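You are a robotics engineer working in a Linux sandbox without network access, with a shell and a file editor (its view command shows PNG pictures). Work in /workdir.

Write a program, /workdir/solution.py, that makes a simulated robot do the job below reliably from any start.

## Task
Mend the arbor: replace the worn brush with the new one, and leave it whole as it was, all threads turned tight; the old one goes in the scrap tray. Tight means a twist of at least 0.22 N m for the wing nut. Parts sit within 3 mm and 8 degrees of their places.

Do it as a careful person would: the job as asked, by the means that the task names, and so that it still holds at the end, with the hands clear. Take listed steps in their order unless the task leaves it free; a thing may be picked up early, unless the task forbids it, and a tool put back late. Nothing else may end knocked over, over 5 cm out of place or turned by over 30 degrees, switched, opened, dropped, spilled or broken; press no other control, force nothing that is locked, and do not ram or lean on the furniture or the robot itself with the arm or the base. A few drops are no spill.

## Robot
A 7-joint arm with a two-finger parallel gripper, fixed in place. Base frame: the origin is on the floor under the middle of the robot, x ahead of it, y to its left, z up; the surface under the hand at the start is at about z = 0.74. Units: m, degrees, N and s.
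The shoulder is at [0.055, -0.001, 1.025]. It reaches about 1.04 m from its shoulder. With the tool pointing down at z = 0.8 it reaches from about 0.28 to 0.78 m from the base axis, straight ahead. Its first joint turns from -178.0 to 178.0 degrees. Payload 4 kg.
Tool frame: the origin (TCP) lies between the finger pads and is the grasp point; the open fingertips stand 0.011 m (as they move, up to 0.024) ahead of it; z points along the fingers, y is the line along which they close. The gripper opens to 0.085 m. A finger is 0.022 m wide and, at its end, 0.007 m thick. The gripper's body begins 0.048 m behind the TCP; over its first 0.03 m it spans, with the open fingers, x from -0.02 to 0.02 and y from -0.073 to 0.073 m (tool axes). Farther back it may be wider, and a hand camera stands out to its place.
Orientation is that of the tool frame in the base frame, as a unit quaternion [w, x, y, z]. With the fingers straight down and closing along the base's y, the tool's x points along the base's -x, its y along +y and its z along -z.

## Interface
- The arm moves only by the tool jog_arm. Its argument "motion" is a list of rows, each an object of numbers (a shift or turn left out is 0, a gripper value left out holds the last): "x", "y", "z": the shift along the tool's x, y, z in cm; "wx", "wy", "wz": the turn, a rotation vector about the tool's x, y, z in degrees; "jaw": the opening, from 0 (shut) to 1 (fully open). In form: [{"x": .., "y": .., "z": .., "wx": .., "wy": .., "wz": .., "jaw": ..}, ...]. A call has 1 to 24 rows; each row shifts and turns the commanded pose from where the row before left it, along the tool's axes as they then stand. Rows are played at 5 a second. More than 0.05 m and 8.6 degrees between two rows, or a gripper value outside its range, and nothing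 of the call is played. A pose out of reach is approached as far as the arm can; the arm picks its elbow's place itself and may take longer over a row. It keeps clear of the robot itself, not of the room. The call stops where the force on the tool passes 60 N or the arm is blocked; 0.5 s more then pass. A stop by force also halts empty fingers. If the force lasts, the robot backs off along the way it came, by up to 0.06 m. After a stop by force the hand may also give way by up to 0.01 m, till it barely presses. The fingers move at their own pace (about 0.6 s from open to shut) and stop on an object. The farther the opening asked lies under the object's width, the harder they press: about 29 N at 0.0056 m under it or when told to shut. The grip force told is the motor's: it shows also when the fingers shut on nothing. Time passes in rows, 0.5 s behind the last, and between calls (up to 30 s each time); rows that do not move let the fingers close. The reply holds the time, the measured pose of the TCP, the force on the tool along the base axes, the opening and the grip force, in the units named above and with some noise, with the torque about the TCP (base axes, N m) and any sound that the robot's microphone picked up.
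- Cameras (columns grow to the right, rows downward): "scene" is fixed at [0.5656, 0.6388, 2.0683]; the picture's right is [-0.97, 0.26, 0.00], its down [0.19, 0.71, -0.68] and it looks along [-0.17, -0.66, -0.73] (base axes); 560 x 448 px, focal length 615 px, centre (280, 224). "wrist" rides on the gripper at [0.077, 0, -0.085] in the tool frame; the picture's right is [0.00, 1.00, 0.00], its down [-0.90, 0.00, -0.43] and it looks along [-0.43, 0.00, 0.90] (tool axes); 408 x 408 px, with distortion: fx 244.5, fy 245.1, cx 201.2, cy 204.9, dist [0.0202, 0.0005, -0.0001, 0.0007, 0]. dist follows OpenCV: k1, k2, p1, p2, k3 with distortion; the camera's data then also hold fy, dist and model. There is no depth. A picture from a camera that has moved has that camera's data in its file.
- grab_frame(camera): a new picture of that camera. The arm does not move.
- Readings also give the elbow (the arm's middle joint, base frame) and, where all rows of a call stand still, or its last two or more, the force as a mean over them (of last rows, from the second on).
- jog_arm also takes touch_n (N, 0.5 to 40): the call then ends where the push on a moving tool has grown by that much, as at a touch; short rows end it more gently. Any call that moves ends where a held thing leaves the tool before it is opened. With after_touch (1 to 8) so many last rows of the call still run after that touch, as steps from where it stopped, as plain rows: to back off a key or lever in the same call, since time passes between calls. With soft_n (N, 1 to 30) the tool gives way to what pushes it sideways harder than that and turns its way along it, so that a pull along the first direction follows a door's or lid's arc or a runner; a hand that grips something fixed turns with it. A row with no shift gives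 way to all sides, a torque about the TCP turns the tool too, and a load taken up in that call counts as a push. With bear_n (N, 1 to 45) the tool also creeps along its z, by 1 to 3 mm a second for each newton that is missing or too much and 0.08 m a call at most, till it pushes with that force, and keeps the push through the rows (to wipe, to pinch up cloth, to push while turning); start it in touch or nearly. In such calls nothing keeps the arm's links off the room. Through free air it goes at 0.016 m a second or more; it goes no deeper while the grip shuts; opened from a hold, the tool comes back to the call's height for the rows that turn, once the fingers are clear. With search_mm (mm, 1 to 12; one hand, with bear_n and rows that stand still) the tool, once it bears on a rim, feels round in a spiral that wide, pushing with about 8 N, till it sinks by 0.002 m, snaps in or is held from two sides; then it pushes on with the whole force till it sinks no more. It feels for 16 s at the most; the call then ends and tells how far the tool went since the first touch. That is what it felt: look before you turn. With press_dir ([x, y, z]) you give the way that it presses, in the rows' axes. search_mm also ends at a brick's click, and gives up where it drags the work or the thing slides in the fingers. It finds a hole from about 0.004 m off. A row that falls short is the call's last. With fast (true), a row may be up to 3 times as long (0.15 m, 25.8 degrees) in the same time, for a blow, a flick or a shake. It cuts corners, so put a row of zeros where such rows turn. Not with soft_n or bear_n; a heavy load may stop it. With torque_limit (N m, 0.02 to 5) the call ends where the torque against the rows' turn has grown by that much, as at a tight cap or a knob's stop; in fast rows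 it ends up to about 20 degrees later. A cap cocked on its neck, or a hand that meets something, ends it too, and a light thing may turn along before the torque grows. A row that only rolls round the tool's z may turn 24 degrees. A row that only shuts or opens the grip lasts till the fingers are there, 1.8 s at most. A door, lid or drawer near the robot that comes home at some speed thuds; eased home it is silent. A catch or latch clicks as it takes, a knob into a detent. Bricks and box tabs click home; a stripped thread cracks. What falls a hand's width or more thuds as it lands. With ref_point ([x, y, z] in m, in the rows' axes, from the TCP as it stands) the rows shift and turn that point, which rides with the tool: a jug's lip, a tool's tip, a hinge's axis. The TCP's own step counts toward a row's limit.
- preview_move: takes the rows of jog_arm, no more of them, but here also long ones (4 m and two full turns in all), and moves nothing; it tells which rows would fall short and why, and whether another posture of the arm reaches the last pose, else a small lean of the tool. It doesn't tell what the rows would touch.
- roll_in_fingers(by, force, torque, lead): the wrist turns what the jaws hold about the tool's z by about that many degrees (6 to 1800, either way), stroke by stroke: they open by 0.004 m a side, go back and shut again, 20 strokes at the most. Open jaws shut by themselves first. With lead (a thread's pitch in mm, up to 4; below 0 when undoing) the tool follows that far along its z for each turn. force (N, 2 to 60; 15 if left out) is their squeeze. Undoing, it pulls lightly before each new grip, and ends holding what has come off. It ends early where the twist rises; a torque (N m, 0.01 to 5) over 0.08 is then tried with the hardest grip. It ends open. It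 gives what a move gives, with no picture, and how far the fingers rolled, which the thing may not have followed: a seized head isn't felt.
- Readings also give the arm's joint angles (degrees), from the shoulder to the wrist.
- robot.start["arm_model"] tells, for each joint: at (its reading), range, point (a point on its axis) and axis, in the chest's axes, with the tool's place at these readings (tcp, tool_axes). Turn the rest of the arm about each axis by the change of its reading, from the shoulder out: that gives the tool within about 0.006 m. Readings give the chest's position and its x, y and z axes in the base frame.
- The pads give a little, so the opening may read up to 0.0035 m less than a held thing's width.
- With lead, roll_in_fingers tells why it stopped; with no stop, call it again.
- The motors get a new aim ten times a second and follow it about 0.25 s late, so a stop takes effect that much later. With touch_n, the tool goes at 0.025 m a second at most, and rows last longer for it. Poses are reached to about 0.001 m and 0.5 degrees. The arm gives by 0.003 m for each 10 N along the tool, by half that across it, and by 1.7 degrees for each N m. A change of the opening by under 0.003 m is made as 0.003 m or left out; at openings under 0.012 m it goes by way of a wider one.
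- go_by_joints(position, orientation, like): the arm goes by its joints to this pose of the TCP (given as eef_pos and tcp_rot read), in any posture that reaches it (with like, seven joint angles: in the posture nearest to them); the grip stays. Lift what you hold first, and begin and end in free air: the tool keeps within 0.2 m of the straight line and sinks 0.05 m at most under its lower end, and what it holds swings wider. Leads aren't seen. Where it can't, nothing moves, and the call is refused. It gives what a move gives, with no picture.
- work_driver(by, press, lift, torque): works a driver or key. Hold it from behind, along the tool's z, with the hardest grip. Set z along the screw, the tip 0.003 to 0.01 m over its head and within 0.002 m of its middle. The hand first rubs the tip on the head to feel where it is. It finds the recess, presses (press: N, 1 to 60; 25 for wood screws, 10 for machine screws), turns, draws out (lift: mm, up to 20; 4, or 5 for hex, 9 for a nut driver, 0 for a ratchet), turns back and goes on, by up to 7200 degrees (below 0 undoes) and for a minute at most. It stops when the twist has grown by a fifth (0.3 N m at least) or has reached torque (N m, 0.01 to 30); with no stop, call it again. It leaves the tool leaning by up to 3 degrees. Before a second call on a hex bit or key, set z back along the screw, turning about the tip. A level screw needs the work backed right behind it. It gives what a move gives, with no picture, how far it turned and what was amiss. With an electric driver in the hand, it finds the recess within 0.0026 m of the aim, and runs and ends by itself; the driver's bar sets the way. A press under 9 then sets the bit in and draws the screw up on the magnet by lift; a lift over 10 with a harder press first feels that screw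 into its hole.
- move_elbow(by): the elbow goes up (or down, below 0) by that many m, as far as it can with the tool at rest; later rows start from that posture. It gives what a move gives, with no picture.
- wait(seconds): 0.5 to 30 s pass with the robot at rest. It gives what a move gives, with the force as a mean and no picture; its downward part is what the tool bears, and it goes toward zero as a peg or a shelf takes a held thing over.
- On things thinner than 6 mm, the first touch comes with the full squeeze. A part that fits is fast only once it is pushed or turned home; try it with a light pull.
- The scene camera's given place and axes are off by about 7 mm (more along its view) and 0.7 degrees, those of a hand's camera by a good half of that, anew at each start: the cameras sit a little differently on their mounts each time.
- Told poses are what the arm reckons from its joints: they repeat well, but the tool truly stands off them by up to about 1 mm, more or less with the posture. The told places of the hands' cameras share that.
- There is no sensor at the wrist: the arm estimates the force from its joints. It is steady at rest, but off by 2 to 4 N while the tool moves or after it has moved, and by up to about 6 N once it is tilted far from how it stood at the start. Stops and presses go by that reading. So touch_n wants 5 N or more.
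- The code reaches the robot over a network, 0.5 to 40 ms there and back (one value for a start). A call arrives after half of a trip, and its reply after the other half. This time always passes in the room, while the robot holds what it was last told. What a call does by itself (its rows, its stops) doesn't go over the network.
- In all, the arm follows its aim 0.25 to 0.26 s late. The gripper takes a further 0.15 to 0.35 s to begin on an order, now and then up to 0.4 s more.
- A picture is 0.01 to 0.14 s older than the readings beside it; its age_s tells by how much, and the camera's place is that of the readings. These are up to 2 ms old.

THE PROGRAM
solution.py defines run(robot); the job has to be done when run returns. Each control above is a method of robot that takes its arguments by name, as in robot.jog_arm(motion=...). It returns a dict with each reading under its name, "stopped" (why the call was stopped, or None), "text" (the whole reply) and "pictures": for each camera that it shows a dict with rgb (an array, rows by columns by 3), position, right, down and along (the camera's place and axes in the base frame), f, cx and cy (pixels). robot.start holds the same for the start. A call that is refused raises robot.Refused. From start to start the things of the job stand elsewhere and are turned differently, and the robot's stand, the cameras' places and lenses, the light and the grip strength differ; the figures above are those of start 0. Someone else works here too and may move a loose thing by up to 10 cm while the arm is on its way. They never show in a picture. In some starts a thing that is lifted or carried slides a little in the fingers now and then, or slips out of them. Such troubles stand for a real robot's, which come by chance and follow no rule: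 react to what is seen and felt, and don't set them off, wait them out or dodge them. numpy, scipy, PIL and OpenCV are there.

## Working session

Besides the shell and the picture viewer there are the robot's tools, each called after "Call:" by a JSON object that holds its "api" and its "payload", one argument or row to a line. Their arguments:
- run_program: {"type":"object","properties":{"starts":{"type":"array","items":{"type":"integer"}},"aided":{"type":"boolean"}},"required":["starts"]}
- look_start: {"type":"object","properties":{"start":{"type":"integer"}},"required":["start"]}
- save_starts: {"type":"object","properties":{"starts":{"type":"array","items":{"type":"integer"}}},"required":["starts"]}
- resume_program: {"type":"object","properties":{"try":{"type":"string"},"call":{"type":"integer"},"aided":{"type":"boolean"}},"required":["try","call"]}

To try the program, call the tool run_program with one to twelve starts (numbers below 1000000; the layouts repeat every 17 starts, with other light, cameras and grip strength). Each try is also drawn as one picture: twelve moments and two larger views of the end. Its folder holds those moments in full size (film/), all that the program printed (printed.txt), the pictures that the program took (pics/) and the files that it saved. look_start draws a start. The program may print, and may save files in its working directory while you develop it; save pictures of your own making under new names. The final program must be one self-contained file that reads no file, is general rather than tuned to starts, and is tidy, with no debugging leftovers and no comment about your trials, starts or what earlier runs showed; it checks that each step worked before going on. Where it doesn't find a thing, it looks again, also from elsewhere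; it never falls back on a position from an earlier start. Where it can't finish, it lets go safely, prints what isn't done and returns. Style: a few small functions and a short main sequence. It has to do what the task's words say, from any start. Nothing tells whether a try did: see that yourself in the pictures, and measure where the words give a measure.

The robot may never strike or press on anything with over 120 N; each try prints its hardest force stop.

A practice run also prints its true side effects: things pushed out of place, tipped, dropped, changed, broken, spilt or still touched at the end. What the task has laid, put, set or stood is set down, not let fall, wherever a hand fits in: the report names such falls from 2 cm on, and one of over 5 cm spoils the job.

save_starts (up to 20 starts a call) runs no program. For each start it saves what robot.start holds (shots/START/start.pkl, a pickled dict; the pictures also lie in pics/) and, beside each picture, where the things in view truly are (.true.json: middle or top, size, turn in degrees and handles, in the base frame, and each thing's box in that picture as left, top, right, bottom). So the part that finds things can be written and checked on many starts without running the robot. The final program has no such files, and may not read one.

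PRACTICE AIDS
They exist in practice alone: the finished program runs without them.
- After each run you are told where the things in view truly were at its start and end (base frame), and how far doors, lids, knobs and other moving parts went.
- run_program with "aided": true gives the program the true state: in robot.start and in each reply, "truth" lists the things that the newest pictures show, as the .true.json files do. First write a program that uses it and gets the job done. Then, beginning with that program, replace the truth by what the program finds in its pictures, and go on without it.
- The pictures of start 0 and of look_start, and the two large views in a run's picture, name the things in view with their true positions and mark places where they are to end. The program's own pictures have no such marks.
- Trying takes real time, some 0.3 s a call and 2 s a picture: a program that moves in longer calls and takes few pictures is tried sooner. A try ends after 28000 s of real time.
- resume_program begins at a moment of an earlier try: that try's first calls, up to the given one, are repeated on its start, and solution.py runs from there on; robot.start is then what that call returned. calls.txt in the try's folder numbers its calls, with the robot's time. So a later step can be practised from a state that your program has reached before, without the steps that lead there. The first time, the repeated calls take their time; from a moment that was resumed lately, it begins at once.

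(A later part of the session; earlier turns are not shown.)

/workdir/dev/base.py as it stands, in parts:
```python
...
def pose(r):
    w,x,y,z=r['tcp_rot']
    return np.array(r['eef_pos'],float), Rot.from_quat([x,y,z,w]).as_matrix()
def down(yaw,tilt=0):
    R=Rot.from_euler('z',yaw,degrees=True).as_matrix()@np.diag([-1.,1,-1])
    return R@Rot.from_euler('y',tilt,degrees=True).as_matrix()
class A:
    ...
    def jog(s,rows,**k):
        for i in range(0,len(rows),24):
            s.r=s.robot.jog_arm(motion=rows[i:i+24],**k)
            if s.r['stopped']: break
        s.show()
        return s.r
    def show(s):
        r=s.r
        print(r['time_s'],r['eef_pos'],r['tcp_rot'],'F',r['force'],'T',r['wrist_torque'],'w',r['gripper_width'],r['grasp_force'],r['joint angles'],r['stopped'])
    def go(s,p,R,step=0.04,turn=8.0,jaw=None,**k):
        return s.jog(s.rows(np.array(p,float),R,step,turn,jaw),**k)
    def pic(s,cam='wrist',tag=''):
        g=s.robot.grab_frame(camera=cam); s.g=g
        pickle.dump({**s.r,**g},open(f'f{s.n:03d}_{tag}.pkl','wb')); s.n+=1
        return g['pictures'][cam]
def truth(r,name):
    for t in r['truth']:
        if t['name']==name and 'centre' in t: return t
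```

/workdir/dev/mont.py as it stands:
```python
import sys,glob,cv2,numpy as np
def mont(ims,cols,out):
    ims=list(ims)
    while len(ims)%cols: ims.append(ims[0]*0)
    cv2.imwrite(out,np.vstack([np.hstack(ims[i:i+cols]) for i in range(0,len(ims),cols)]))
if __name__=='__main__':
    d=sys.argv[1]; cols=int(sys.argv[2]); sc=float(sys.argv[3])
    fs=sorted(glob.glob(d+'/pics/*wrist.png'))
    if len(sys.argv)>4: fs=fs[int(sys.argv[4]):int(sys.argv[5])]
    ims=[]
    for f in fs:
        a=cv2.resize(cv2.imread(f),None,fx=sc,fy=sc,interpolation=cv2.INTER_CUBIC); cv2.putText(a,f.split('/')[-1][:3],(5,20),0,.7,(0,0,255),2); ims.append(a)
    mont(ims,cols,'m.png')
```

Call:
{"api": "run_program", "payload": {
  "starts": [2],
  "aided": true
}}

```text
start 2: the program ran to its end; ended at 19 s after 18 calls; force stops 0; side effects: none; picture: runs/005_start2/film.png
truly, at the start (base frame, m): arbor vise middle [0.198, -0.373, 0.804], turned -106.0 degrees; new brush middle [0.505, -0.269, 0.755], turned 93.0 degrees; brass brush middle [0.2, -0.365, 0.846], turned -106.0 degrees; clamp washer middle [0.2, -0.365, 0.855], turned -106.0 degrees; wing nut middle [0.2, -0.365, 0.868], turned -106.0 degrees; worn brush middle [0.2, -0.365, 0.834], turned -106.0 degrees; scrap tray top [0.26, -0.555, 0.744], turned -118.0 degrees; scrap tray middle [0.26, -0.555, 0.757], turned -118.0 degrees
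truly, at the end (base frame, m): arbor vise middle [0.198, -0.373, 0.804], turned -106.0 degrees; new brush middle [0.505, -0.269, 0.755], turned 93.0 degrees; brass brush middle [0.2, -0.365, 0.846], turned -106.0 degrees; clamp washer middle [0.2, -0.365, 0.855], turned -106.0 degrees; wing nut middle [0.2, -0.365, 0.868], turned -106.0 degrees; worn brush middle [0.2, -0.365, 0.834], turned -106.0 degrees; peg board middle [0.552, -0.288, 0.752], turned -145.0 degrees; leaflet middle [0.552, -0.636, 0.873], turned -134.0 degrees; scrap tray middle [0.26, -0.555, 0.757], turned -118.0 degrees
: [0.2, -0.365, 0.834], 'size': [0.058, 0.058, 0.012], 'yaw': -106.0, 'tilt': 0, 'foot_top_z': [0.828, 0.84]}, {'name': 'scrap tray', 'top': [0.26, -0.555, 0.744], 'size': [0.128, 0.098], 'yaw': -118.0}, {'name': 'leaflet', 'centre': [0.552, -0.636, 0.873], 'size': [0.42, 0.193, 0.265], 'yaw': -134.0, 'tilt': 0, 'foot_top_z': [0.74, 1.005]}, {'name': 'peg board', 'centre': [0.552, -0.288, 0.752], 'size': [0.2, 0.22, 0.024], 'yaw': -145.0, 'tilt': 0, 'foot_top_z': [0.74, 0.764]}, {'name': 'scrap tray', 'centre': [0.26, -0.555, 0.757], 'size': [0.14, 0.11, 0.035], 'yaw': -118.0, 'tilt': 0, 'foot_top_z': [0.74, 0.775]}]
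15.4 [0.4775, -0.4247, 1.0215] [-0.001, 0.256, 0.967, -0.003] F [-1.4, -1.1, 1.6] T [0.25, -0.26, 0.05] w 0.0851 0.0 [-38.0, 42.2, 18.5, 49.9, -12.0, 89.4, -157.6] None
17.1 [0.553, -0.2881, 0.9528] [-0.001, 0.09, 0.996, 0.001] F [-2.5, 0.4, 1.3] T [-0.04, -0.4, -0.05] w 0.0851 0.0 [-24.0, 39.9, 12.9, 66.4, -8.6, 74.7, -154.0] None
19.1 [0.5324, -0.2882, 0.8022] [0.302, 0.082, 0.949, -0.027] F [-1.6, 1.5, 1.6] T [0.01, -0.05, -0.07] w 0.0851 0.0 [-64.0, 46.2, -33.2, 116.4, -24.0, -8.4, -119.2] None
[{'name': 'arbor vise', 'centre': [0.198, -0.373, 0.804], 'size': [0.186, 0.09, 0.128], 'yaw': -106.0, 'tilt': 0, 'foot_top_z': [0.74, 0.868]}, {'name': 'new brush', 'centre': [0.505, -0.269, 0.755], 'size': [0.058, 0.058, 0.012], 'yaw': 93.0, 'tilt': 0, 'foot_top_z': [0.749, 0.761]}, {'name': 'brass brush', 'centre': [0.2, -0.365, 0.846], 'size': [0.058, 0.058, 0.012], 'yaw': -106.0, 'tilt': 0, 'foot_top_z': [0.84, 0.852]}, {'name': 'clamp washer', 'centre': [0.2, -0.365, 0.855], 'size': [0.032, 0.032, 0.006], 'yaw': -106.0, 'tilt': 0, 'foot_top_z': [0.852, 0.858]}, {'name': 'wing nut', 'centre': [0.2, -0.365, 0.868], 'size': [0.039, 0.016, 0.021], 'yaw': -106.0, 'tilt': 0, 'foot_top_z': [0.858, 0.878]}, {'name': 'worn brush', 'centre': [0.2, -0.365, 0.834], 'size': [0.058, 0.058, 0.012], 'yaw': -106.0, 'tilt': 0, 'foot_top_z': [0.828, 0.84]}, {'name': 'scrap tray', 'top': [0.26, -0.555, 0.744], 'size': [0.128, 0.098], 'yaw': -118.0}, {'name': 'peg board', 'centre': [0.552, -0.288, 0.752], 'size': [0.2, 0.22, 0.024], 'yaw': -145.0, 'tilt': 0, 'foot_top_z': [0.74, 0.764]}, {'name': 'leaflet', 'centre': [0.552, -0.636, 0.873], 'size': [0.42, 0.193, 0.265], 'yaw': -134.0, 'tilt': 0, 'foot_top_z': [0.74, 1.005]}, {'name': 'scrap tray', 'centre': [0.26, -0.555, 0.757], 'size': [0.14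, 0.11, 0.035], 'yaw': -118.0, 'tilt': 0, 'foot_top_z': [0.74, 0.775]}]
```

```bash
cd /workdir; python3 dev/mont.py runs/005_start2 3 1.5 1 9; cat runs/005_start2/printed.txt | cut -c1-220
```

```text
1.1 [0.2004, -0.3642, 1.0181] [0.0, 0.138, 0.99, 0.002] F [-3.1, 1.3, 1.4] T [0.0, -0.35, -0.06] w 0.0851 0.1 [-49.7, 13.4, 24.6, 97.4, -6.0, 70.6, -120.2] None
2.7 [0.1794, -0.36, 0.9034] [0.213, 0.135, 0.967, -0.031] F [-2.4, -1.8, 3.6] T [0.54, -0.1, 0.15] w 0.0851 0.0 [-87.5, 17.0, 4.6, 123.7, -41.4, 40.6, -71.8] None
3.9 [0.1735, -0.3572, 0.8864] [0.38, 0.13, 0.914, -0.055] F [-0.7, 0.3, 3.0] T [0.13, 0.19, -0.17] w 0.0851 0.1 [-120.4, 29.0, -15.8, 130.4, -64.4, 42.6, -32.7] None
4.9 [0.1796, -0.3596, 0.8826] [0.46, 0.123, 0.877, -0.063] F [-1.1, 0.3, 1.2] T [0.2, -0.13, 0.02] w 0.0851 0.1 [-126.5, 37.7, -17.6, 130.9, -70.2, 47.8, -19.1] None
7.5 [0.2013, -0.3651, 1.0176] [-0.002, 0.14, 0.99, -0.004] F [-2.0, 0.6, 0.0] T [-0.13, -0.11, -0.04] w 0.0851 0.0 [-58.3, 12.9, 13.0, 97.3, -2.6, 69.8, -124.3] None
9.8 [0.3812, -0.6104, 0.9608] [0.238, 0.361, 0.897, -0.093] F [-0.5, -0.5, 1.9] T [0.2, -0.11, 0.14] w 0.0851 0.1 [-61.1, 38.1, 11.7, 76.0, -29.4, 42.5, -137.6] None
11.7 [0.4515, -0.5395, 0.9634] [0.24, 0.363, 0.895, -0.097] F [-1.3, -0.3, 1.4] T [0.39, -0.03, 0.0] w 0.0851 0.1 [-47.7, 34.2, 15.7, 83.6, -27.2, 36.5, -147.6] None
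13.0 [0.5216, -0.4662, 0.9631] [0.24, 0.363, 0.895, -0.097] F [-2.3, -0.8, 1.4] T [0.25, -0.19, 0.33] w 0.0851 0.1 [-33.5, 32.8, 19.7, 86.7, -22.4, 33.4, -161.1] None
[{'name': 'arbor vise', 'centre': [0.198, -0.373, 0.804], 'size': [0.186, 0.09, 0.128], 'yaw': -106.0, 'tilt': 0, 'foot_top_z': [0.74, 0.868]}, {'name': 'new brush', 'centre': [0.505, -0.269, 0.755], 'size': [0.058, 0.05
15.4 [0.4775, -0.4247, 1.0215] [-0.001, 0.256, 0.967, -0.003] F [-1.4, -1.1, 1.6] T [0.25, -0.26, 0.05] w 0.0851 0.0 [-38.0, 42.2, 18.5, 49.9, -12.0, 89.4, -157.6] None
17.1 [0.553, -0.2881, 0.9528] [-0.001, 0.09, 0.996, 0.001] F [-2.5, 0.4, 1.3] T [-0.04, -0.4, -0.05] w 0.0851 0.0 [-24.0, 39.9, 12.9, 66.4, -8.6, 74.7, -154.0] None
19.1 [0.5324, -0.2882, 0.8022] [0.302, 0.082, 0.949, -0.027] F [-1.6, 1.5, 1.6] T [0.01, -0.05, -0.07] w 0.0851 0.0 [-64.0, 46.2, -33.2, 116.4, -24.0, -8.4, -119.2] None
[{'name': 'arbor vise', 'centre': [0.198, -0.373, 0.804], 'size': [0.186, 0.09, 0.128], 'yaw': -106.0, 'tilt': 0, 'foot_top_z': [0.74, 0.868]}, {'name': 'new brush', 'centre': [0.505, -0.269, 0.755], 'size': [0.058, 0.05
```

View /workdir/m.png

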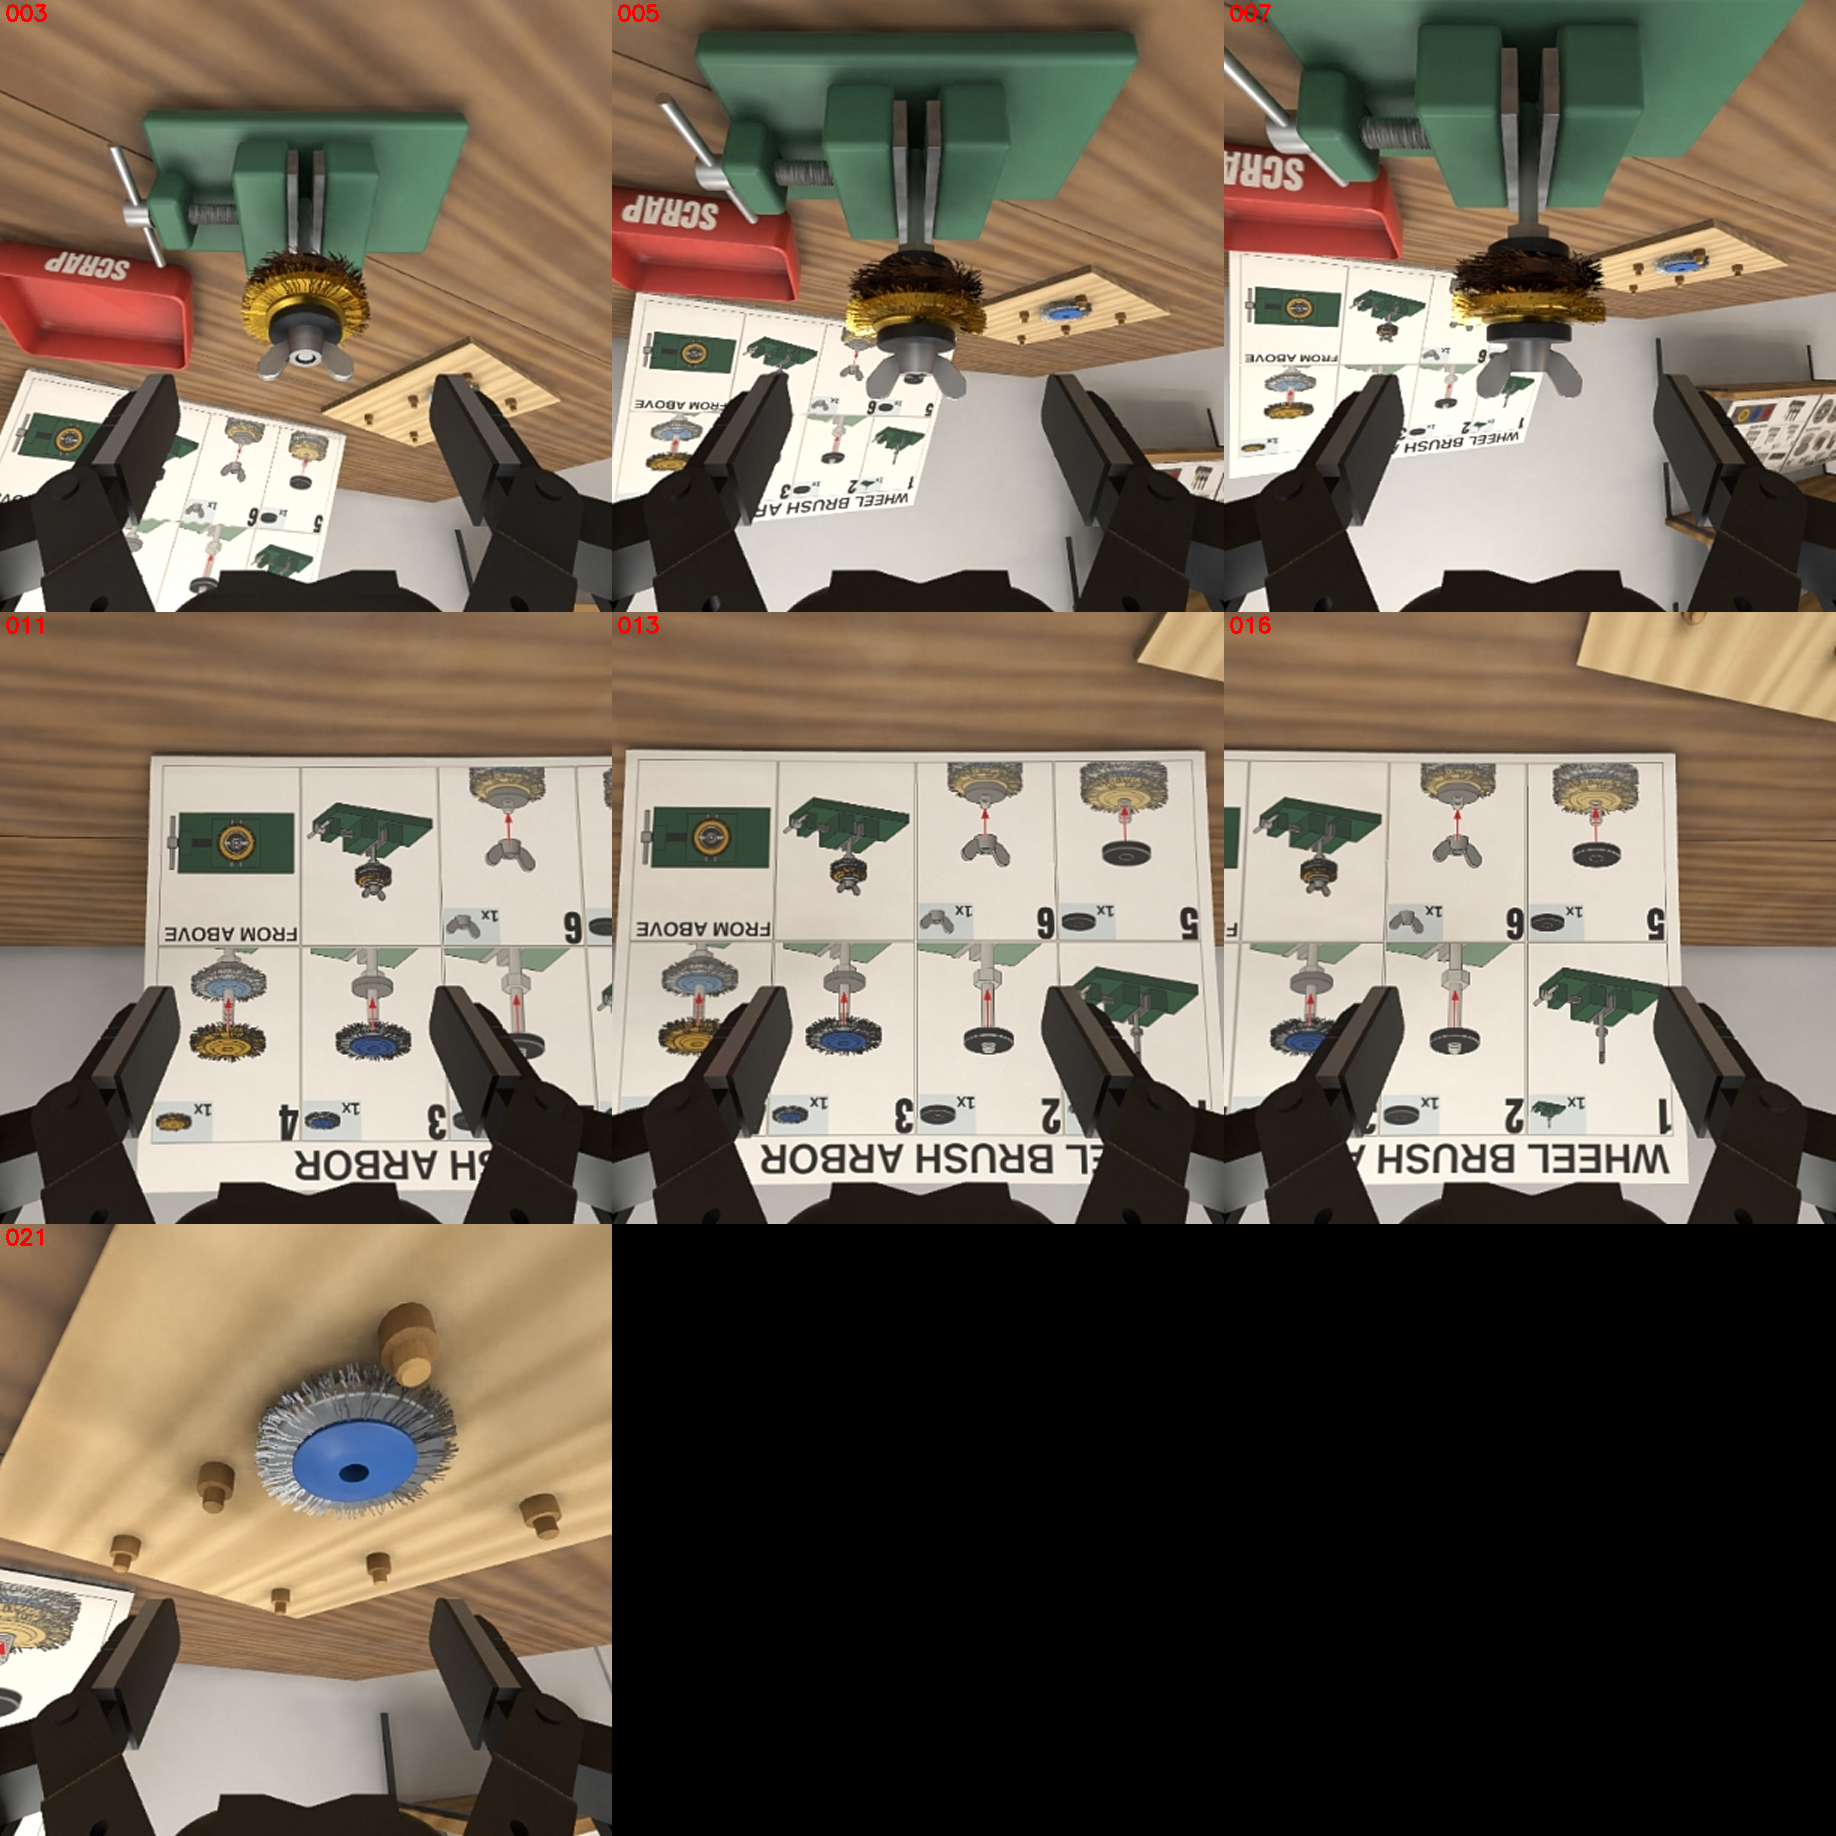

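```bash
cd /workdir; cat > dev/cam.py <<'E'
import numpy as np, cv2, pickle
def project(cam,P):
    P=np.asarray(P,float)
    d=P-cam['position']; x=d@cam['right']; y=d@cam['down']; z=d@cam['along']
    x=x/z;y=y/z
    if 'dist' in cam:
        k1,k2,p1,p2,k3=cam['dist']; r2=x*x+y*y; g=1+k1*r2+k2*r2*r2+k3*r2**3
        x,y=x*g+2*p1*x*y+p2*(r2+2*x*x), y*g+p1*(r2+2*y*y)+2*p2*x*y
    return np.stack([cam['cx']+cam['f']*x,cam['cy']+cam.get('fy',cam['f'])*y],-1)
def plane(cam,o,u,v,half,res):
    g=np.arange(-half,half+1e-9,res)
    P=np.asarray(o)+g[None,:,None]*np.asarray(u)+g[:,None,None]*np.asarray(v)
    m=project(cam,P).astype(np.float32)
    return cv2.remap(cam['rgb'],m[...,0],m[...,1],cv2.INTER_CUBIC)
def grid(im,half,res,step=.005):
    im=im.copy()
    for t in np.arange(-half,half,step):
        i=int(round((t+half)/res)); c=(255,0,0) if abs(t)<1e-6 else (0,255,255)
        im[i,::6]=c; im[::6,i]=c
    return im
E
python3 - <<'E'
import sys; sys.path.insert(0,'dev')
from cam import *; from mont import mont
ims=[]
y=np.radians(-106); u=np.array([np.cos(y),np.sin(y),0])
for f in ('runs/005_start2/f002_.pkl','runs/005_start2/f001_.pkl'):
    c=pickle.load(open(f,'rb'))['pictures']['wrist']
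    ims.append(grid(plane(c,[.2,-.365,.85],u,[0,0,-1],.04,.0001),.04,.0001)[...,::-1])
c=pickle.load(open('runs/004_start2/f005_.pkl','rb'))['pictures']['wrist']
ims.append(grid(plane(c,[.2,-.365,.868],u,[u[1],-u[0],0],.04,.0001),.04,.0001)[...,::-1])
c=pickle.load(open('runs/004_start2/f009_.pkl','rb'))['pictures']['wrist']
ims.append(grid(plane(c,[.505,-.269,.761],u,[u[1],-u[0],0],.04,.0001),.04,.0001)[...,::-1])
mont(ims,2,'m.png')
E
```

```text
(no output)
```

View /workdir/m.png

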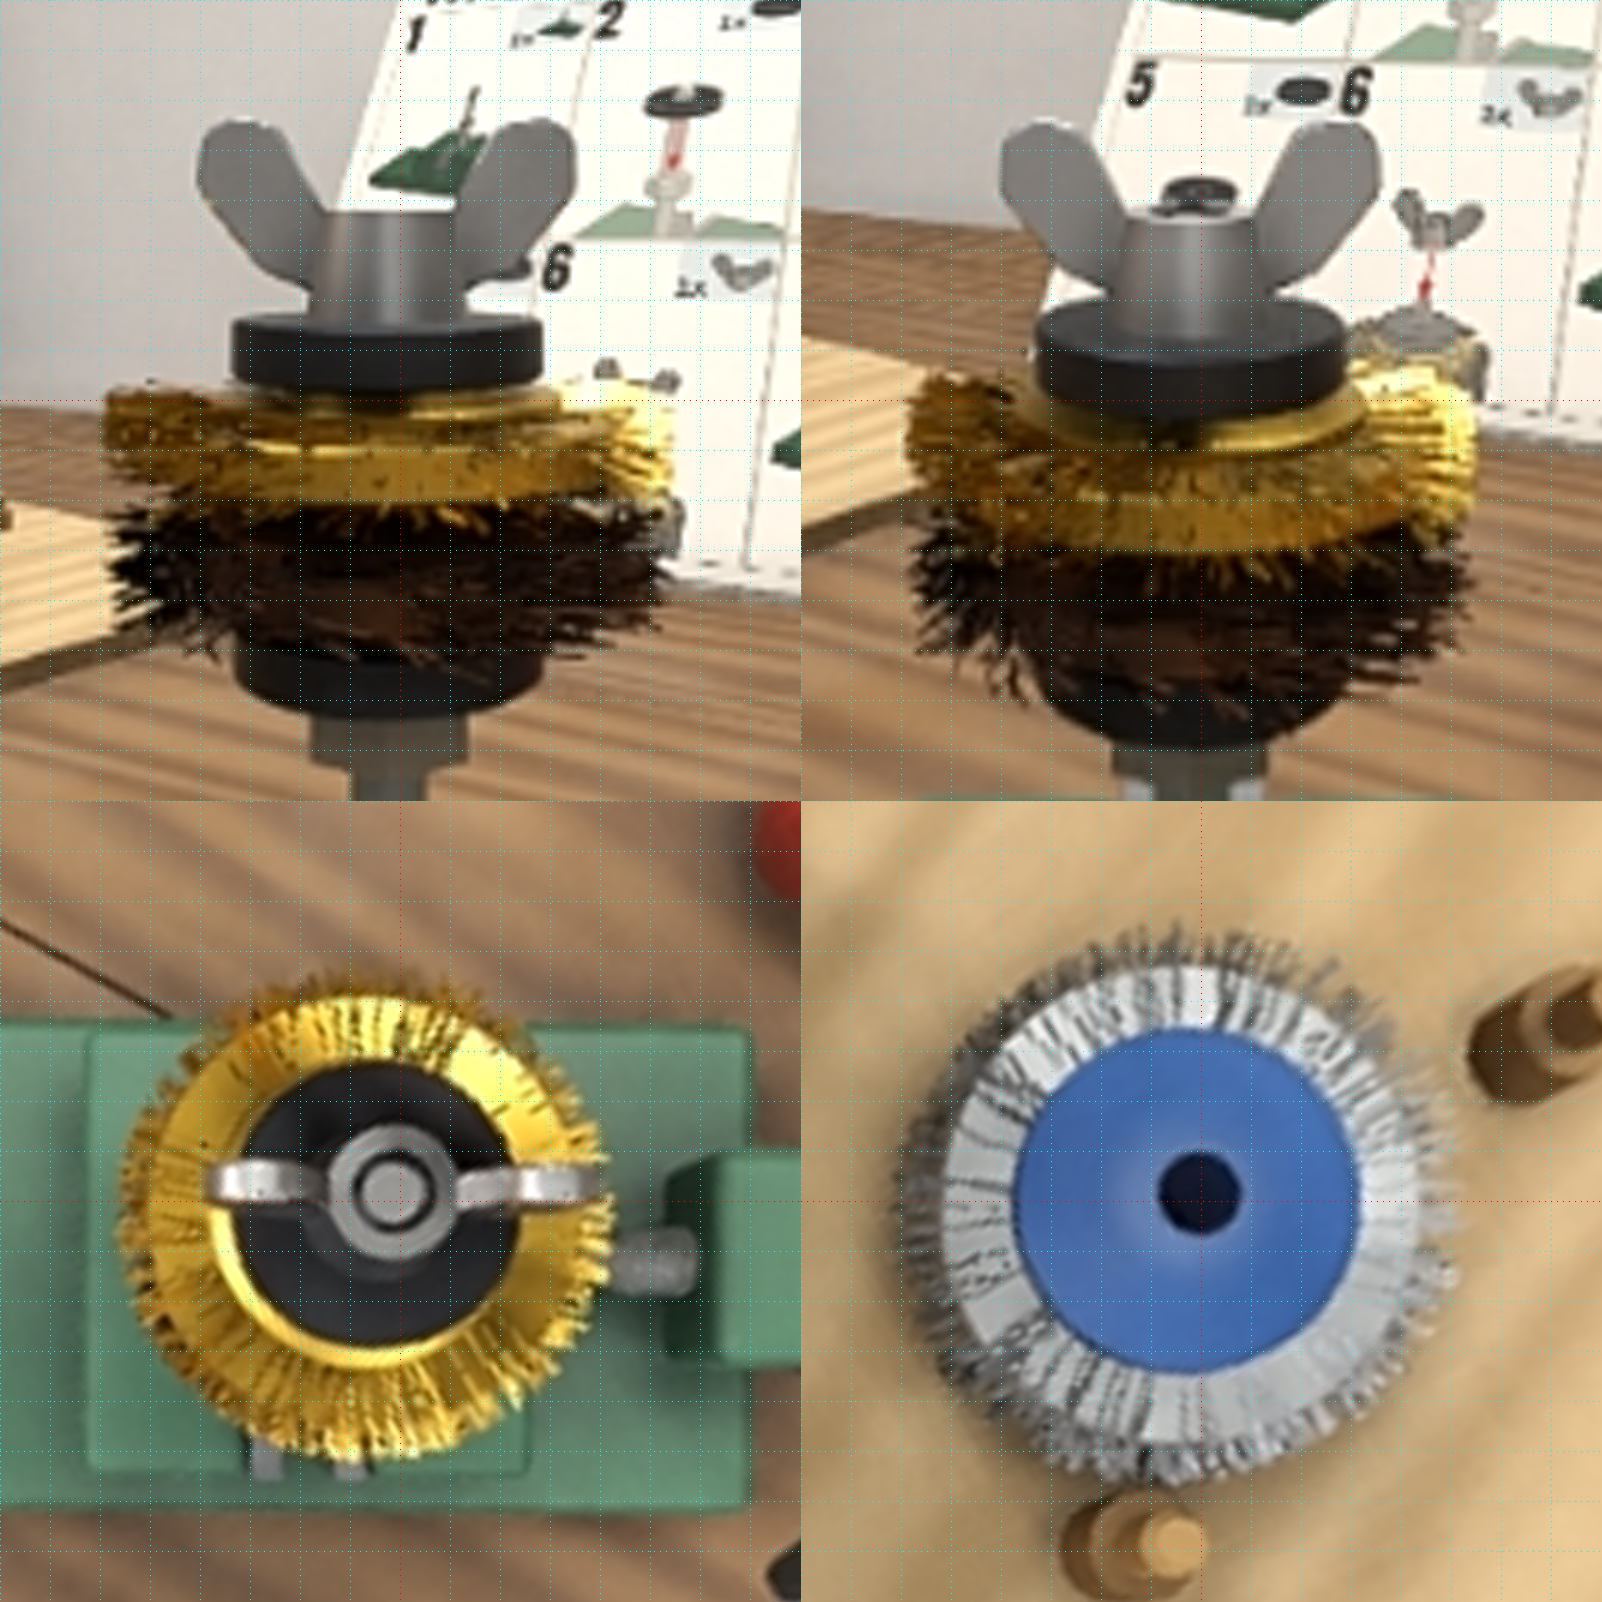

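```bash
cd /workdir; cat > dev/ex3.py <<'E'
def run(robot):
    a=A(robot)
    t=truth(robot.start,'wing nut'); c=np.array(t['centre'])
    sp=np.array([.33,-.27,0])
    a.go(sp+[0,0,.95],down(20))
    for w in (.085,.066,.055,.039,.032,.016):
        a.go(sp+[0,0,.775],down(20),jaw=w/.085)
        a.jog([{}]*3)
        a.go(sp+[0,0,.745],down(20),step=.002,touch_n=6)
        print('TOUCH',w,a.r['text'].replace('\n',' | '))
        a.r=robot.wait(seconds=.5); a.show()
    a.go(sp+[0,0,.95],down(20),jaw=1)
    y=t['yaw']+90
    a.go(c+[0,0,.08],down(y),jaw=.6); a.pic()
    a.go([c[0],c[1],.864+.0225],down(y)); a.pic()
    a.jog([{'jaw':0}]); print(a.r['text']); a.pic()
    a.r=robot.roll_in_fingers(by=-720,lead=-1.25,force=30); a.show(); print(a.r['text']); a.pic()
    print(truth(a.g,'wing nut'))
E
cat dev/base.py dev/ex3.py > solution.py
```

```text
(no output)
```

Call:
{"api": "run_program", "payload": {
  "starts": [2],
  "aided": true
}}

```text
start 2: the program ran to its end; ended at 105 s after 34 calls; force stops 0; side effects: none; picture: runs/006_start2/film.png
truly, at the start (base frame, m): arbor vise middle [0.198, -0.373, 0.804], turned -106.0 degrees; new brush middle [0.505, -0.269, 0.755], turned 93.0 degrees; brass brush middle [0.2, -0.365, 0.846], turned -106.0 degrees; clamp washer middle [0.2, -0.365, 0.855], turned -106.0 degrees; wing nut middle [0.2, -0.365, 0.868], turned -106.0 degrees; worn brush middle [0.2, -0.365, 0.834], turned -106.0 degrees; scrap tray top [0.26, -0.555, 0.744], turned -118.0 degrees; scrap tray middle [0.26, -0.555, 0.757], turned -118.0 degrees
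truly, at the end (base frame, m): arbor vise middle [0.198, -0.373, 0.804], turned -106.0 degrees; new brush middle [0.505, -0.269, 0.755], turned 93.0 degrees; brass brush middle [0.2, -0.365, 0.846], turned -106.0 degrees; clamp washer middle [0.2, -0.365, 0.855], turned -106.0 degrees; wing nut middle [0.2, -0.365, 0.871], turned -106.0 degrees; worn brush middle [0.2, -0.365, 0.834], turned -106.0 degrees; scrap tray top [0.26, -0.555, 0.744], turned -118.0 degrees; scrap tray middle [0.26, -0.555, 0.757], turned -118.0 degrees; peg board middle [0.552, -0.288, 0.752], turned -145.0 degrees; leaflet middle [0.552, -0.636, 0.873], turned -134.0 degrees
3 | grasp_force: 0.1 | joint angles: [-38.9, 37.0, 8.8, 119.3, -13.2, 24.4, -101.9] | elbow: [0.2541, -0.1641, 1.3599] | joints allow a turn about the tool's z of: [120.0, -360.0] | chest position: [0.0, -0.0, 1.0248] | chest axes: [[1.0, 0.0, 0.0], [0.0, 1.0, 0.0], [0.0, 0.0, 1.0]] | stopped in row 8: the force on the tool changed by as much as was asked; the commanded pose now lies on the row's line, as far along as the tool got
37.7 [0.3304, -0.2696, 0.7643] [0.002, -0.175, 0.985, -0.001] F [-2.7, 0.5, 0.5] T [0.1, -0.34, -0.02] w 0.0163 0.1 [-38.9, 37.0, 8.8, 119.4, -13.2, 24.3, -101.9] None
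39.3 [0.3293, -0.2696, 0.9506] [-0.001, -0.173, 0.985, 0.001] F [-1.0, -0.8, -1.0] T [0.15, -0.12, -0.14] w 0.0851 0.2 [-31.3, 16.2, 17.6, 106.9, -5.6, 57.8, -108.8] None
40.9 [0.2001, -0.3655, 0.9474] [0.001, 0.142, 0.99, -0.002] F [-1.1, 0.7, 1.3] T [0.07, -0.16, -0.2] w 0.0511 0.0 [-47.4, 18.2, 28.4, 106.1, -10.0, 57.9, -116.5] None
41.9 [0.2001, -0.3646, 0.8862] [-0.001, 0.138, 0.99, 0.001] F [-2.2, -0.1, 1.5] T [0.23, -0.26, 0.09] w 0.0511 0.1 [-49.2, 24.0, 26.9, 111.4, -14.3, 47.9, -112.1] None
43.5 [0.2, -0.365, 0.8863] [-0.001, 0.138, 0.99, 0.0] F [-2.6, -1.6, 1.4] T [0.15, -0.21, 0.06] w 0.0384 33.9 [-49.2, 24.0, 26.9, 111.5, -14.3, 47.8, -112.2] None
time_s: 43.5
eef_pos: [0.2, -0.365, 0.8863]
tcp_rot: [-0.001, 0.138, 0.99, 0.0]
force: [-2.6, -1.6, 1.4]
mean force: [-2.33, -0.89, 1.49]
wrist_torque: [0.15, -0.21, 0.06]
gripper_width: 0.0384
grasp_force: 33.9
joint angles: [-49.2, 24.0, 26.9, 111.5, -14.3, 47.8, -112.2]
elbow: [0.1691, -0.1351, 1.4079]
joints allow a turn about the tool's z of: [120.0, -360.0]
chest position: [0.0, -0.0001, 1.0248]
chest axes: [[1.0, 0.0, 0.0], [0.0, 1.0, 0.0001], [0.0, -0.0001, 1.0]]
104.8 [0.2002, -0.3652, 0.8904] [-0.003, 0.99, -0.139, -0.001] F [-4.1, 1.4, 0.1] T [-0.11, -0.51, -0.04] w 0.0572 0.0 [-70.7, 22.7, -2.0, 110.0, 1.0, 47.6, 52.3] None
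time_s: 104.8
eef_pos: [0.2002, -0.3652, 0.8904]
tcp_rot: [-0.003, 0.99, -0.139, -0.001]
force: [-4.1, 1.4, 0.1]
mean force: [-4.04, 1.37, 0.12]
wrist_torque: [-0.11, -0.51, -0.04]
gripper_width: 0.0572
grasp_force: 0.0
joint angles: [-70.7, 22.7, -2.0, 110.0, 1.0, 47.6, 52.3]
elbow: [0.1089, -0.1551, 1.4131]
chest position: [0.0, -0.0, 1.0248]
chest axes: [[1.0, 0.0, 0.0], [0.0, 1.0, 0.0], [0.0, 0.0, 1.0]]
fingers rolled: -720.0
strokes: 5
{'name': 'wing nut', 'centre': [0.2, -0.365, 0.871], 'size': [0.039, 0.016, 0.021], 'yaw': -106.0, 'tilt': 0, 'foot_top_z': [0.86, 0.881]}
```

```bash
cd /workdir; d=$(ls -d runs/* | tail -1); cat $d/printed.txt | cut -c1-420; python3 dev/mont.py $d 4 1 1 9
```

```text
1.9 [0.3307, -0.2694, 0.95] [-0.002, -0.172, 0.985, 0.0] F [-0.4, -0.6, 1.7] T [0.22, -0.12, -0.03] w 0.0851 0.1 [-35.2, 16.2, 12.3, 106.7, -3.9, 57.6, -111.0] None
3.4 [0.3307, -0.2708, 0.774] [0.001, -0.176, 0.984, 0.0] F [-2.5, 0.5, 1.1] T [0.01, -0.3, -0.14] w 0.0851 0.0 [-39.7, 35.7, 7.6, 118.7, -10.3, 26.2, -104.6] None
4.5 [0.3307, -0.2707, 0.7749] [0.001, -0.176, 0.984, -0.001] F [-1.4, 1.0, 1.5] T [-0.09, -0.15, -0.14] w 0.0851 0.1 [-39.7, 35.6, 7.6, 118.7, -10.3, 26.1, -104.6] None
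8.0 [0.3292, -0.2692, 0.751] [0.001, -0.172, 0.985, 0.0] F [-1.7, -0.2, 2.4] T [0.14, -0.18, 0.04] w 0.0851 0.5 [-40.3, 38.8, 6.8, 119.6, -11.6, 22.1, -103.8] stopped in row 15: the force on the tool changed by as much as was asked; the commanded pose now lies on the row's line, as far along as the tool got
TOUCH 0.085 time_s: 8.0 | eef_pos: [0.3292, -0.2692, 0.751] | tcp_rot: [0.001, -0.172, 0.985, 0.0] | force: [-1.7, -0.2, 2.4] | wrist_torque: [0.14, -0.18, 0.04] | gripper_width: 0.0851 | grasp_force: 0.5 | joint angles: [-40.3, 38.8, 6.8, 119.6, -11.6, 22.1, -103.8] | elbow: [0.258, -0.1749, 1.3521] | joints allow a turn about the tool's z of: [120.0, -360.0] | chest position: [0.0, -0.0, 1.0248] | chest axes: [[1.0
9.0 [0.3302, -0.2695, 0.7509] [0.001, -0.172, 0.985, -0.001] F [-2.5, -0.1, 1.6] T [0.11, -0.33, 0.11] w 0.0851 0.0 [-40.3, 38.9, 6.8, 119.5, -11.6, 22.2, -103.8] None
10.3 [0.3297, -0.2705, 0.775] [0.001, -0.172, 0.985, -0.001] F [-1.4, 1.2, -0.3] T [-0.09, -0.31, 0.09] w 0.0663 0.0 [-39.3, 35.5, 8.3, 118.9, -11.1, 26.2, -104.2] None
11.4 [0.3296, -0.2704, 0.7749] [0.001, -0.172, 0.985, -0.001] F [-1.3, 1.3, -0.3] T [-0.08, -0.3, 0.09] w 0.0663 0.1 [-39.3, 35.5, 8.3, 118.9, -11.1, 26.2, -104.2] None
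14.1 [0.3301, -0.2707, 0.7573] [-0.001, -0.174, 0.985, 0.001] F [-3.3, -0.8, 3.7] T [0.13, -0.47, 0.02] w 0.0663 0.2 [-39.7, 38.1, 7.7, 119.0, -11.7, 23.8, -103.4] stopped in row 11: the force on the tool changed by as much as was asked; the commanded pose now lies on the row's line, as far along as the tool got
TOUCH 0.066 time_s: 14.1 | eef_pos: [0.3301, -0.2707, 0.7573] | tcp_rot: [-0.001, -0.174, 0.985, 0.001] | force: [-3.3, -0.8, 3.7] | wrist_torque: [0.13, -0.47, 0.02] | gripper_width: 0.0663 | grasp_force: 0.2 | joint angles: [-39.7, 38.1, 7.7, 119.0, -11.7, 23.8, -103.4] | elbow: [0.2571, -0.17, 1.3549] | joints allow a turn about the tool's z of: [120.0, -360.0] | chest position: [0.0, -0.0, 1.0248] | chest axes: [
15.1 [0.3301, -0.2707, 0.7573] [-0.001, -0.174, 0.985, 0.001] F [-3.3, -0.9, 3.5] T [0.14, -0.45, 0.03] w 0.0663 0.0 [-39.7, 38.1, 7.7, 119.0, -11.7, 23.8, -103.4] None
16.4 [0.3303, -0.2692, 0.775] [-0.001, -0.174, 0.985, 0.001] F [-1.5, 0.4, 2.7] T [-0.17, -0.17, 0.03] w 0.0553 0.1 [-38.7, 35.6, 8.8, 118.7, -11.3, 26.6, -103.9] None
17.5 [0.3303, -0.2692, 0.7749] [-0.001, -0.174, 0.985, 0.001] F [-1.7, 0.4, 2.7] T [-0.15, -0.2, 0.05] w 0.0553 0.0 [-38.7, 35.6, 8.8, 118.7, -11.3, 26.6, -103.9] None
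20.1 [0.3302, -0.2689, 0.7599] [-0.001, -0.174, 0.985, 0.001] F [-3.2, -0.8, 1.9] T [0.17, -0.54, -0.02] w 0.0553 0.0 [-39.2, 37.7, 8.1, 119.1, -12.2, 24.1, -103.1] stopped in row 10: the force on the tool changed by as much as was asked; the commanded pose now lies on the row's line, as far along as the tool got
TOUCH 0.055 time_s: 20.1 | eef_pos: [0.3302, -0.2689, 0.7599] | tcp_rot: [-0.001, -0.174, 0.985, 0.001] | force: [-3.2, -0.8, 1.9] | wrist_torque: [0.17, -0.54, -0.02] | gripper_width: 0.0553 | grasp_force: 0.0 | joint angles: [-39.2, 37.7, 8.1, 119.1, -12.2, 24.1, -103.1] | elbow: [0.2559, -0.167, 1.357] | joints allow a turn about the tool's z of: [120.0, -360.0] | chest position: [0.0, -0.0, 1.0248] | chest axes: 
21.1 [0.3303, -0.2691, 0.76] [-0.001, -0.174, 0.985, 0.001] F [-3.2, -0.8, 1.7] T [0.18, -0.56, -0.01] w 0.0553 0.2 [-39.2, 37.7, 8.1, 119.1, -12.2, 24.1, -103.1] None
22.3 [0.3299, -0.2706, 0.7752] [0.002, -0.174, 0.985, -0.001] F [-2.1, 0.0, 0.5] T [0.22, -0.39, -0.15] w 0.0391 0.0 [-39.0, 35.4, 8.8, 119.1, -11.9, 26.0, -103.0] None
23.4 [0.3298, -0.2704, 0.775] [0.002, -0.174, 0.985, -0.001] F [-2.1, 0.0, 0.5] T [0.22, -0.4, -0.15] w 0.0391 0.0 [-39.1, 35.5, 8.8, 119.1, -11.9, 26.0, -103.0] None
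25.8 [0.3295, -0.2701, 0.763] [0.002, -0.174, 0.985, 0.0] F [-2.5, 0.8, 4.2] T [0.04, -0.31, 0.23] w 0.0391 0.2 [-39.4, 37.2, 8.2, 119.4, -12.6, 24.0, -102.4] stopped in row 9: the force on the tool changed by as much as was asked; the commanded pose now lies on the row's line, as far along as the tool got
TOUCH 0.039 time_s: 25.8 | eef_pos: [0.3295, -0.2701, 0.763] | tcp_rot: [0.002, -0.174, 0.985, 0.0] | force: [-2.5, 0.8, 4.2] | wrist_torque: [0.04, -0.31, 0.23] | gripper_width: 0.0391 | grasp_force: 0.2 | joint angles: [-39.4, 37.2, 8.2, 119.4, -12.6, 24.0, -102.4] | elbow: [0.2539, -0.1659, 1.359] | joints allow a turn about the tool's z of: [120.0, -360.0] | chest position: [0.0, -0.0, 1.0248] | chest axes: [[1.0
26.8 [0.3297, -0.2702, 0.763] [0.002, -0.174, 0.985, -0.001] F [-2.2, 0.7, 3.9] T [0.04, -0.31, 0.22] w 0.0391 0.0 [-39.4, 37.2, 8.2, 119.4, -12.6, 24.0, -102.4] None
28.0 [0.3293, -0.27, 0.7746] [-0.001, -0.174, 0.985, 0.001] F [-1.0, -0.2, 0.2] T [0.12, -0.09, 0.02] w 0.0325 0.1 [-38.5, 35.7, 9.4, 118.7, -12.1, 26.7, -103.0] None
29.2 [0.3294, -0.27, 0.7746] [-0.001, -0.174, 0.985, 0.001] F [-1.0, -0.2, 0.2] T [0.11, -0.09, 0.01] w 0.0325 0.1 [-38.5, 35.7, 9.4, 118.7, -12.1, 26.7, -103.0] None
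31.3 [0.3299, -0.2707, 0.7634] [-0.001, -0.174, 0.985, 0.001] F [-2.1, -0.3, 3.3] T [0.2, -0.18, 0.06] w 0.0325 0.1 [-38.8, 37.3, 8.9, 118.9, -12.7, 24.9, -102.4] stopped in row 8: the force on the tool changed by as much as was asked; the commanded pose now lies on the row's line, as far along as the tool got
TOUCH 0.032 time_s: 31.3 | eef_pos: [0.3299, -0.2707, 0.7634] | tcp_rot: [-0.001, -0.174, 0.985, 0.001] | force: [-2.1, -0.3, 3.3] | wrist_torque: [0.2, -0.18, 0.06] | gripper_width: 0.0325 | grasp_force: 0.1 | joint angles: [-38.8, 37.3, 8.9, 118.9, -12.7, 24.9, -102.4] | elbow: [0.256, -0.1649, 1.3589] | joints allow a turn about the tool's z of: [120.0, -360.0] | chest position: [0.0, -0.0, 1.0248] | chest axes: [
32.3 [0.3299, -0.2707, 0.7634] [-0.001, -0.174, 0.985, 0.001] F [-2.1, -0.4, 3.1] T [0.2, -0.2, 0.06] w 0.0325 0.0 [-38.8, 37.3, 8.9, 118.9, -12.7, 24.9, -102.4] None
33.5 [0.33, -0.2694, 0.7754] [-0.001, -0.174, 0.985, 0.001] F [-1.8, -0.8, 0.3] T [0.24, -0.2, -0.03] w 0.0163 0.1 [-38.1, 35.6, 9.6, 118.7, -12.4, 26.8, -102.8] None
34.6 [0.3299, -0.2693, 0.7753] [-0.001, -0.174, 0.985, 0.001] F [-1.8, -0.8, 0.3] T [0.26, -0.21, -0.04] w 0.0163 0.1 [-38.2, 35.6, 9.6, 118.7, -12.4, 26.8, -102.8] None
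36.7 [0.3303, -0.2696, 0.7643] [0.002, -0.175, 0.985, -0.001] F [-2.9, 0.3, 1.0] T [0.1, -0.32, -0.02] w 0.0163 0.1 [-38.9, 37.0, 8.8, 119.3, -13.2, 24.4, -101.9] stopped in row 8: the force on the tool changed by as much as was asked; the commanded pose now lies on the row's line, as far along as the tool got
TOUCH 0.016 time_s: 36.7 | eef_pos: [0.3303, -0.2696, 0.7643] | tcp_rot: [0.002, -0.175, 0.985, -0.001] | force: [-2.9, 0.3, 1.0] | wrist_torque: [0.1, -0.32, -0.02] | gripper_width: 0.0163 | grasp_force: 0.1 | joint angles: [-38.9, 37.0, 8.8, 119.3, -13.2, 24.4, -101.9] | elbow: [0.2541, -0.1641, 1.3599] | joints allow a turn about the tool's z of: [120.0, -360.0] | chest position: [0.0, -0.0, 1.0248] | chest axes: 
37.7 [0.3304, -0.2696, 0.7643] [0.002, -0.175, 0.985, -0.001] F [-2.7, 0.5, 0.5] T [0.1, -0.34, -0.02] w 0.0163 0.1 [-38.9, 37.0, 8.8, 119.4, -13.2, 24.3, -101.9] None
39.3 [0.3293, -0.2696, 0.9506] [-0.001, -0.173, 0.985, 0.001] F [-1.0, -0.8, -1.0] T [0.15, -0.12, -0.14] w 0.0851 0.2 [-31.3, 16.2, 17.6, 106.9, -5.6, 57.8, -108.8] None
40.9 [0.2001, -0.3655, 0.9474] [0.001, 0.142, 0.99, -0.002] F [-1.1, 0.7, 1.3] T [0.07, -0.16, -0.2] w 0.0511 0.0 [-47.4, 18.2, 28.4, 106.1, -10.0, 57.9, -116.5] None
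41.9 [0.2001, -0.3646, 0.8862] [-0.001, 0.138, 0.99, 0.001] F [-2.2, -0.1, 1.5] T [0.23, -0.26, 0.09] w 0.0511 0.1 [-49.2, 24.0, 26.9, 111.4, -14.3, 47.9, -112.1] None
43.5 [0.2, -0.365, 0.8863] [-0.001, 0.138, 0.99, 0.0] F [-2.6, -1.6, 1.4] T [0.15, -0.21, 0.06] w 0.0384 33.9 [-49.2, 24.0, 26.9, 111.5, -14.3, 47.8, -112.2] None
time_s: 43.5
eef_pos: [0.2, -0.365, 0.8863]
tcp_rot: [-0.001, 0.138, 0.99, 0.0]
force: [-2.6, -1.6, 1.4]
mean force: [-2.33, -0.89, 1.49]
wrist_torque: [0.15, -0.21, 0.06]
gripper_width: 0.0384
grasp_force: 33.9
joint angles: [-49.2, 24.0, 26.9, 111.5, -14.3, 47.8, -112.2]
elbow: [0.1691, -0.1351, 1.4079]
joints allow a turn about the tool's z of: [120.0, -360.0]
chest position: [0.0, -0.0001, 1.0248]
chest axes: [[1.0, 0.0, 0.0], [0.0, 1.0, 0.0001], [0.0, -0.0001, 1.0]]
104.8 [0.2002, -0.3652, 0.8904] [-0.003, 0.99, -0.139, -0.001] F [-4.1, 1.4, 0.1] T [-0.11, -0.51, -0.04] w 0.0572 0.0 [-70.7, 22.7, -2.0, 110.0, 1.0, 47.6, 52.3] None
time_s: 104.8
eef_pos: [0.2002, -0.3652, 0.8904]
tcp_rot: [-0.003, 0.99, -0.139, -0.001]
force: [-4.1, 1.4, 0.1]
mean force: [-4.04, 1.37, 0.12]
wrist_torque: [-0.11, -0.51, -0.04]
gripper_width: 0.0572
grasp_force: 0.0
joint angles: [-70.7, 22.7, -2.0, 110.0, 1.0, 47.6, 52.3]
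elbow: [0.1089, -0.1551, 1.4131]
chest position: [0.0, -0.0, 1.0248]
chest axes: [[1.0, 0.0, 0.0], [0.0, 1.0, 0.0], [0.0, 0.0, 1.0]]
fingers rolled: -720.0
strokes: 5
{'name': 'wing nut', 'centre': [0.2, -0.365, 0.871], 'size': [0.039, 0.016, 0.021], 'yaw': -106.0, 'tilt': 0, 'foot_top_z': [0.86, 0.881]}
```

```bash
cd /workdir; cat > dev/ex4.py <<'E'
def tip(w): return np.interp(w,[0,.016,.0325,.039,.0553,.0663,.085],[.0242,.0242,.0235,.023,.020,.0174,.011])
def fine(a,p,R,n=2):
    for i in range(n):
        a.go(p,R)
def T(a,*names):
    for n in names: 
        t=truth(a.g,n); print('   TRUE',n,t and (t['centre'],t['yaw'],t['tilt'],t['foot_top_z']))
def run(robot):
    a=A(robot)
    t=truth(robot.start,'wing nut'); c=np.array(t['centre']); x,y=c[:2]
    yw=t['yaw']+90; R=down(yw)
    a.go(c+[0,0,.08],R,jaw=.6)
    fine(a,[x,y,.8865],R,5)
    for k in range(4):
        a.r=robot.roll_in_fingers(by=-1080,lead=-1.25,force=30); a.show(); print(a.r['text'].split('\n')[-4:]); a.pic()
        T(a,'wing nut')
        if a.r['grasp_force']>5: break
    p,R1=pose(a.r)
    a.go(p+[0,0,.03],R1); a.pic(); T(a,'wing nut')
    spots=[np.array(s) for s in ([.33,-.25],[.25,-.22],[.33,-.38])]
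    s=spots[0]
    a.go([*s,.93],R); a.pic(); T(a,'wing nut')
    a.go([*s,.78],R); a.go([*s,.76],R,step=.002,touch_n=5); a.pic(); T(a,'wing nut')
    a.jog([{'jaw':.6}]); a.pic(); T(a,'wing nut')
    a.go([*s,.93],R); a.pic(); T(a,'wing nut')
    for name,w,zt,s in (('clamp washer',.032,.8525,spots[1]),('brass brush',.058,.8415,spots[2]),('worn brush',.058,.828,np.array([.26,-.555]))):
        a.go([x,y,.93],R,jaw=min(1,(w+.016)/.085)); a.pic()
        fine(a,[x,y,zt+tip(w)],R); a.pic()
        a.jog([{'jaw':0}]); a.pic(); T(a,name)
        a.go([x,y,.93],R,step=.01); a.pic(); T(a,name)
        a.go([*s,.93],R); a.go([*s,.78],R);a.go([*s,.755],R,step=.002,touch_n=5); a.pic(); T(a,name)
        a.jog([{'jaw':(w+.012)/.085}])
        a.go([*s,.83],R); a.pic(); T(a,name)
        a.go([*s,.93],R)
    a.go([x,y,.93],R,jaw=1); a.pic()
    a.go([x,y,.89],R); a.pic()
    R=down(yw,-50)
    a.go(c-R[:,2]*.025,R); a.pic()
E
cat dev/base.py dev/ex4.py > solution.py
```

```text
(no output)
```

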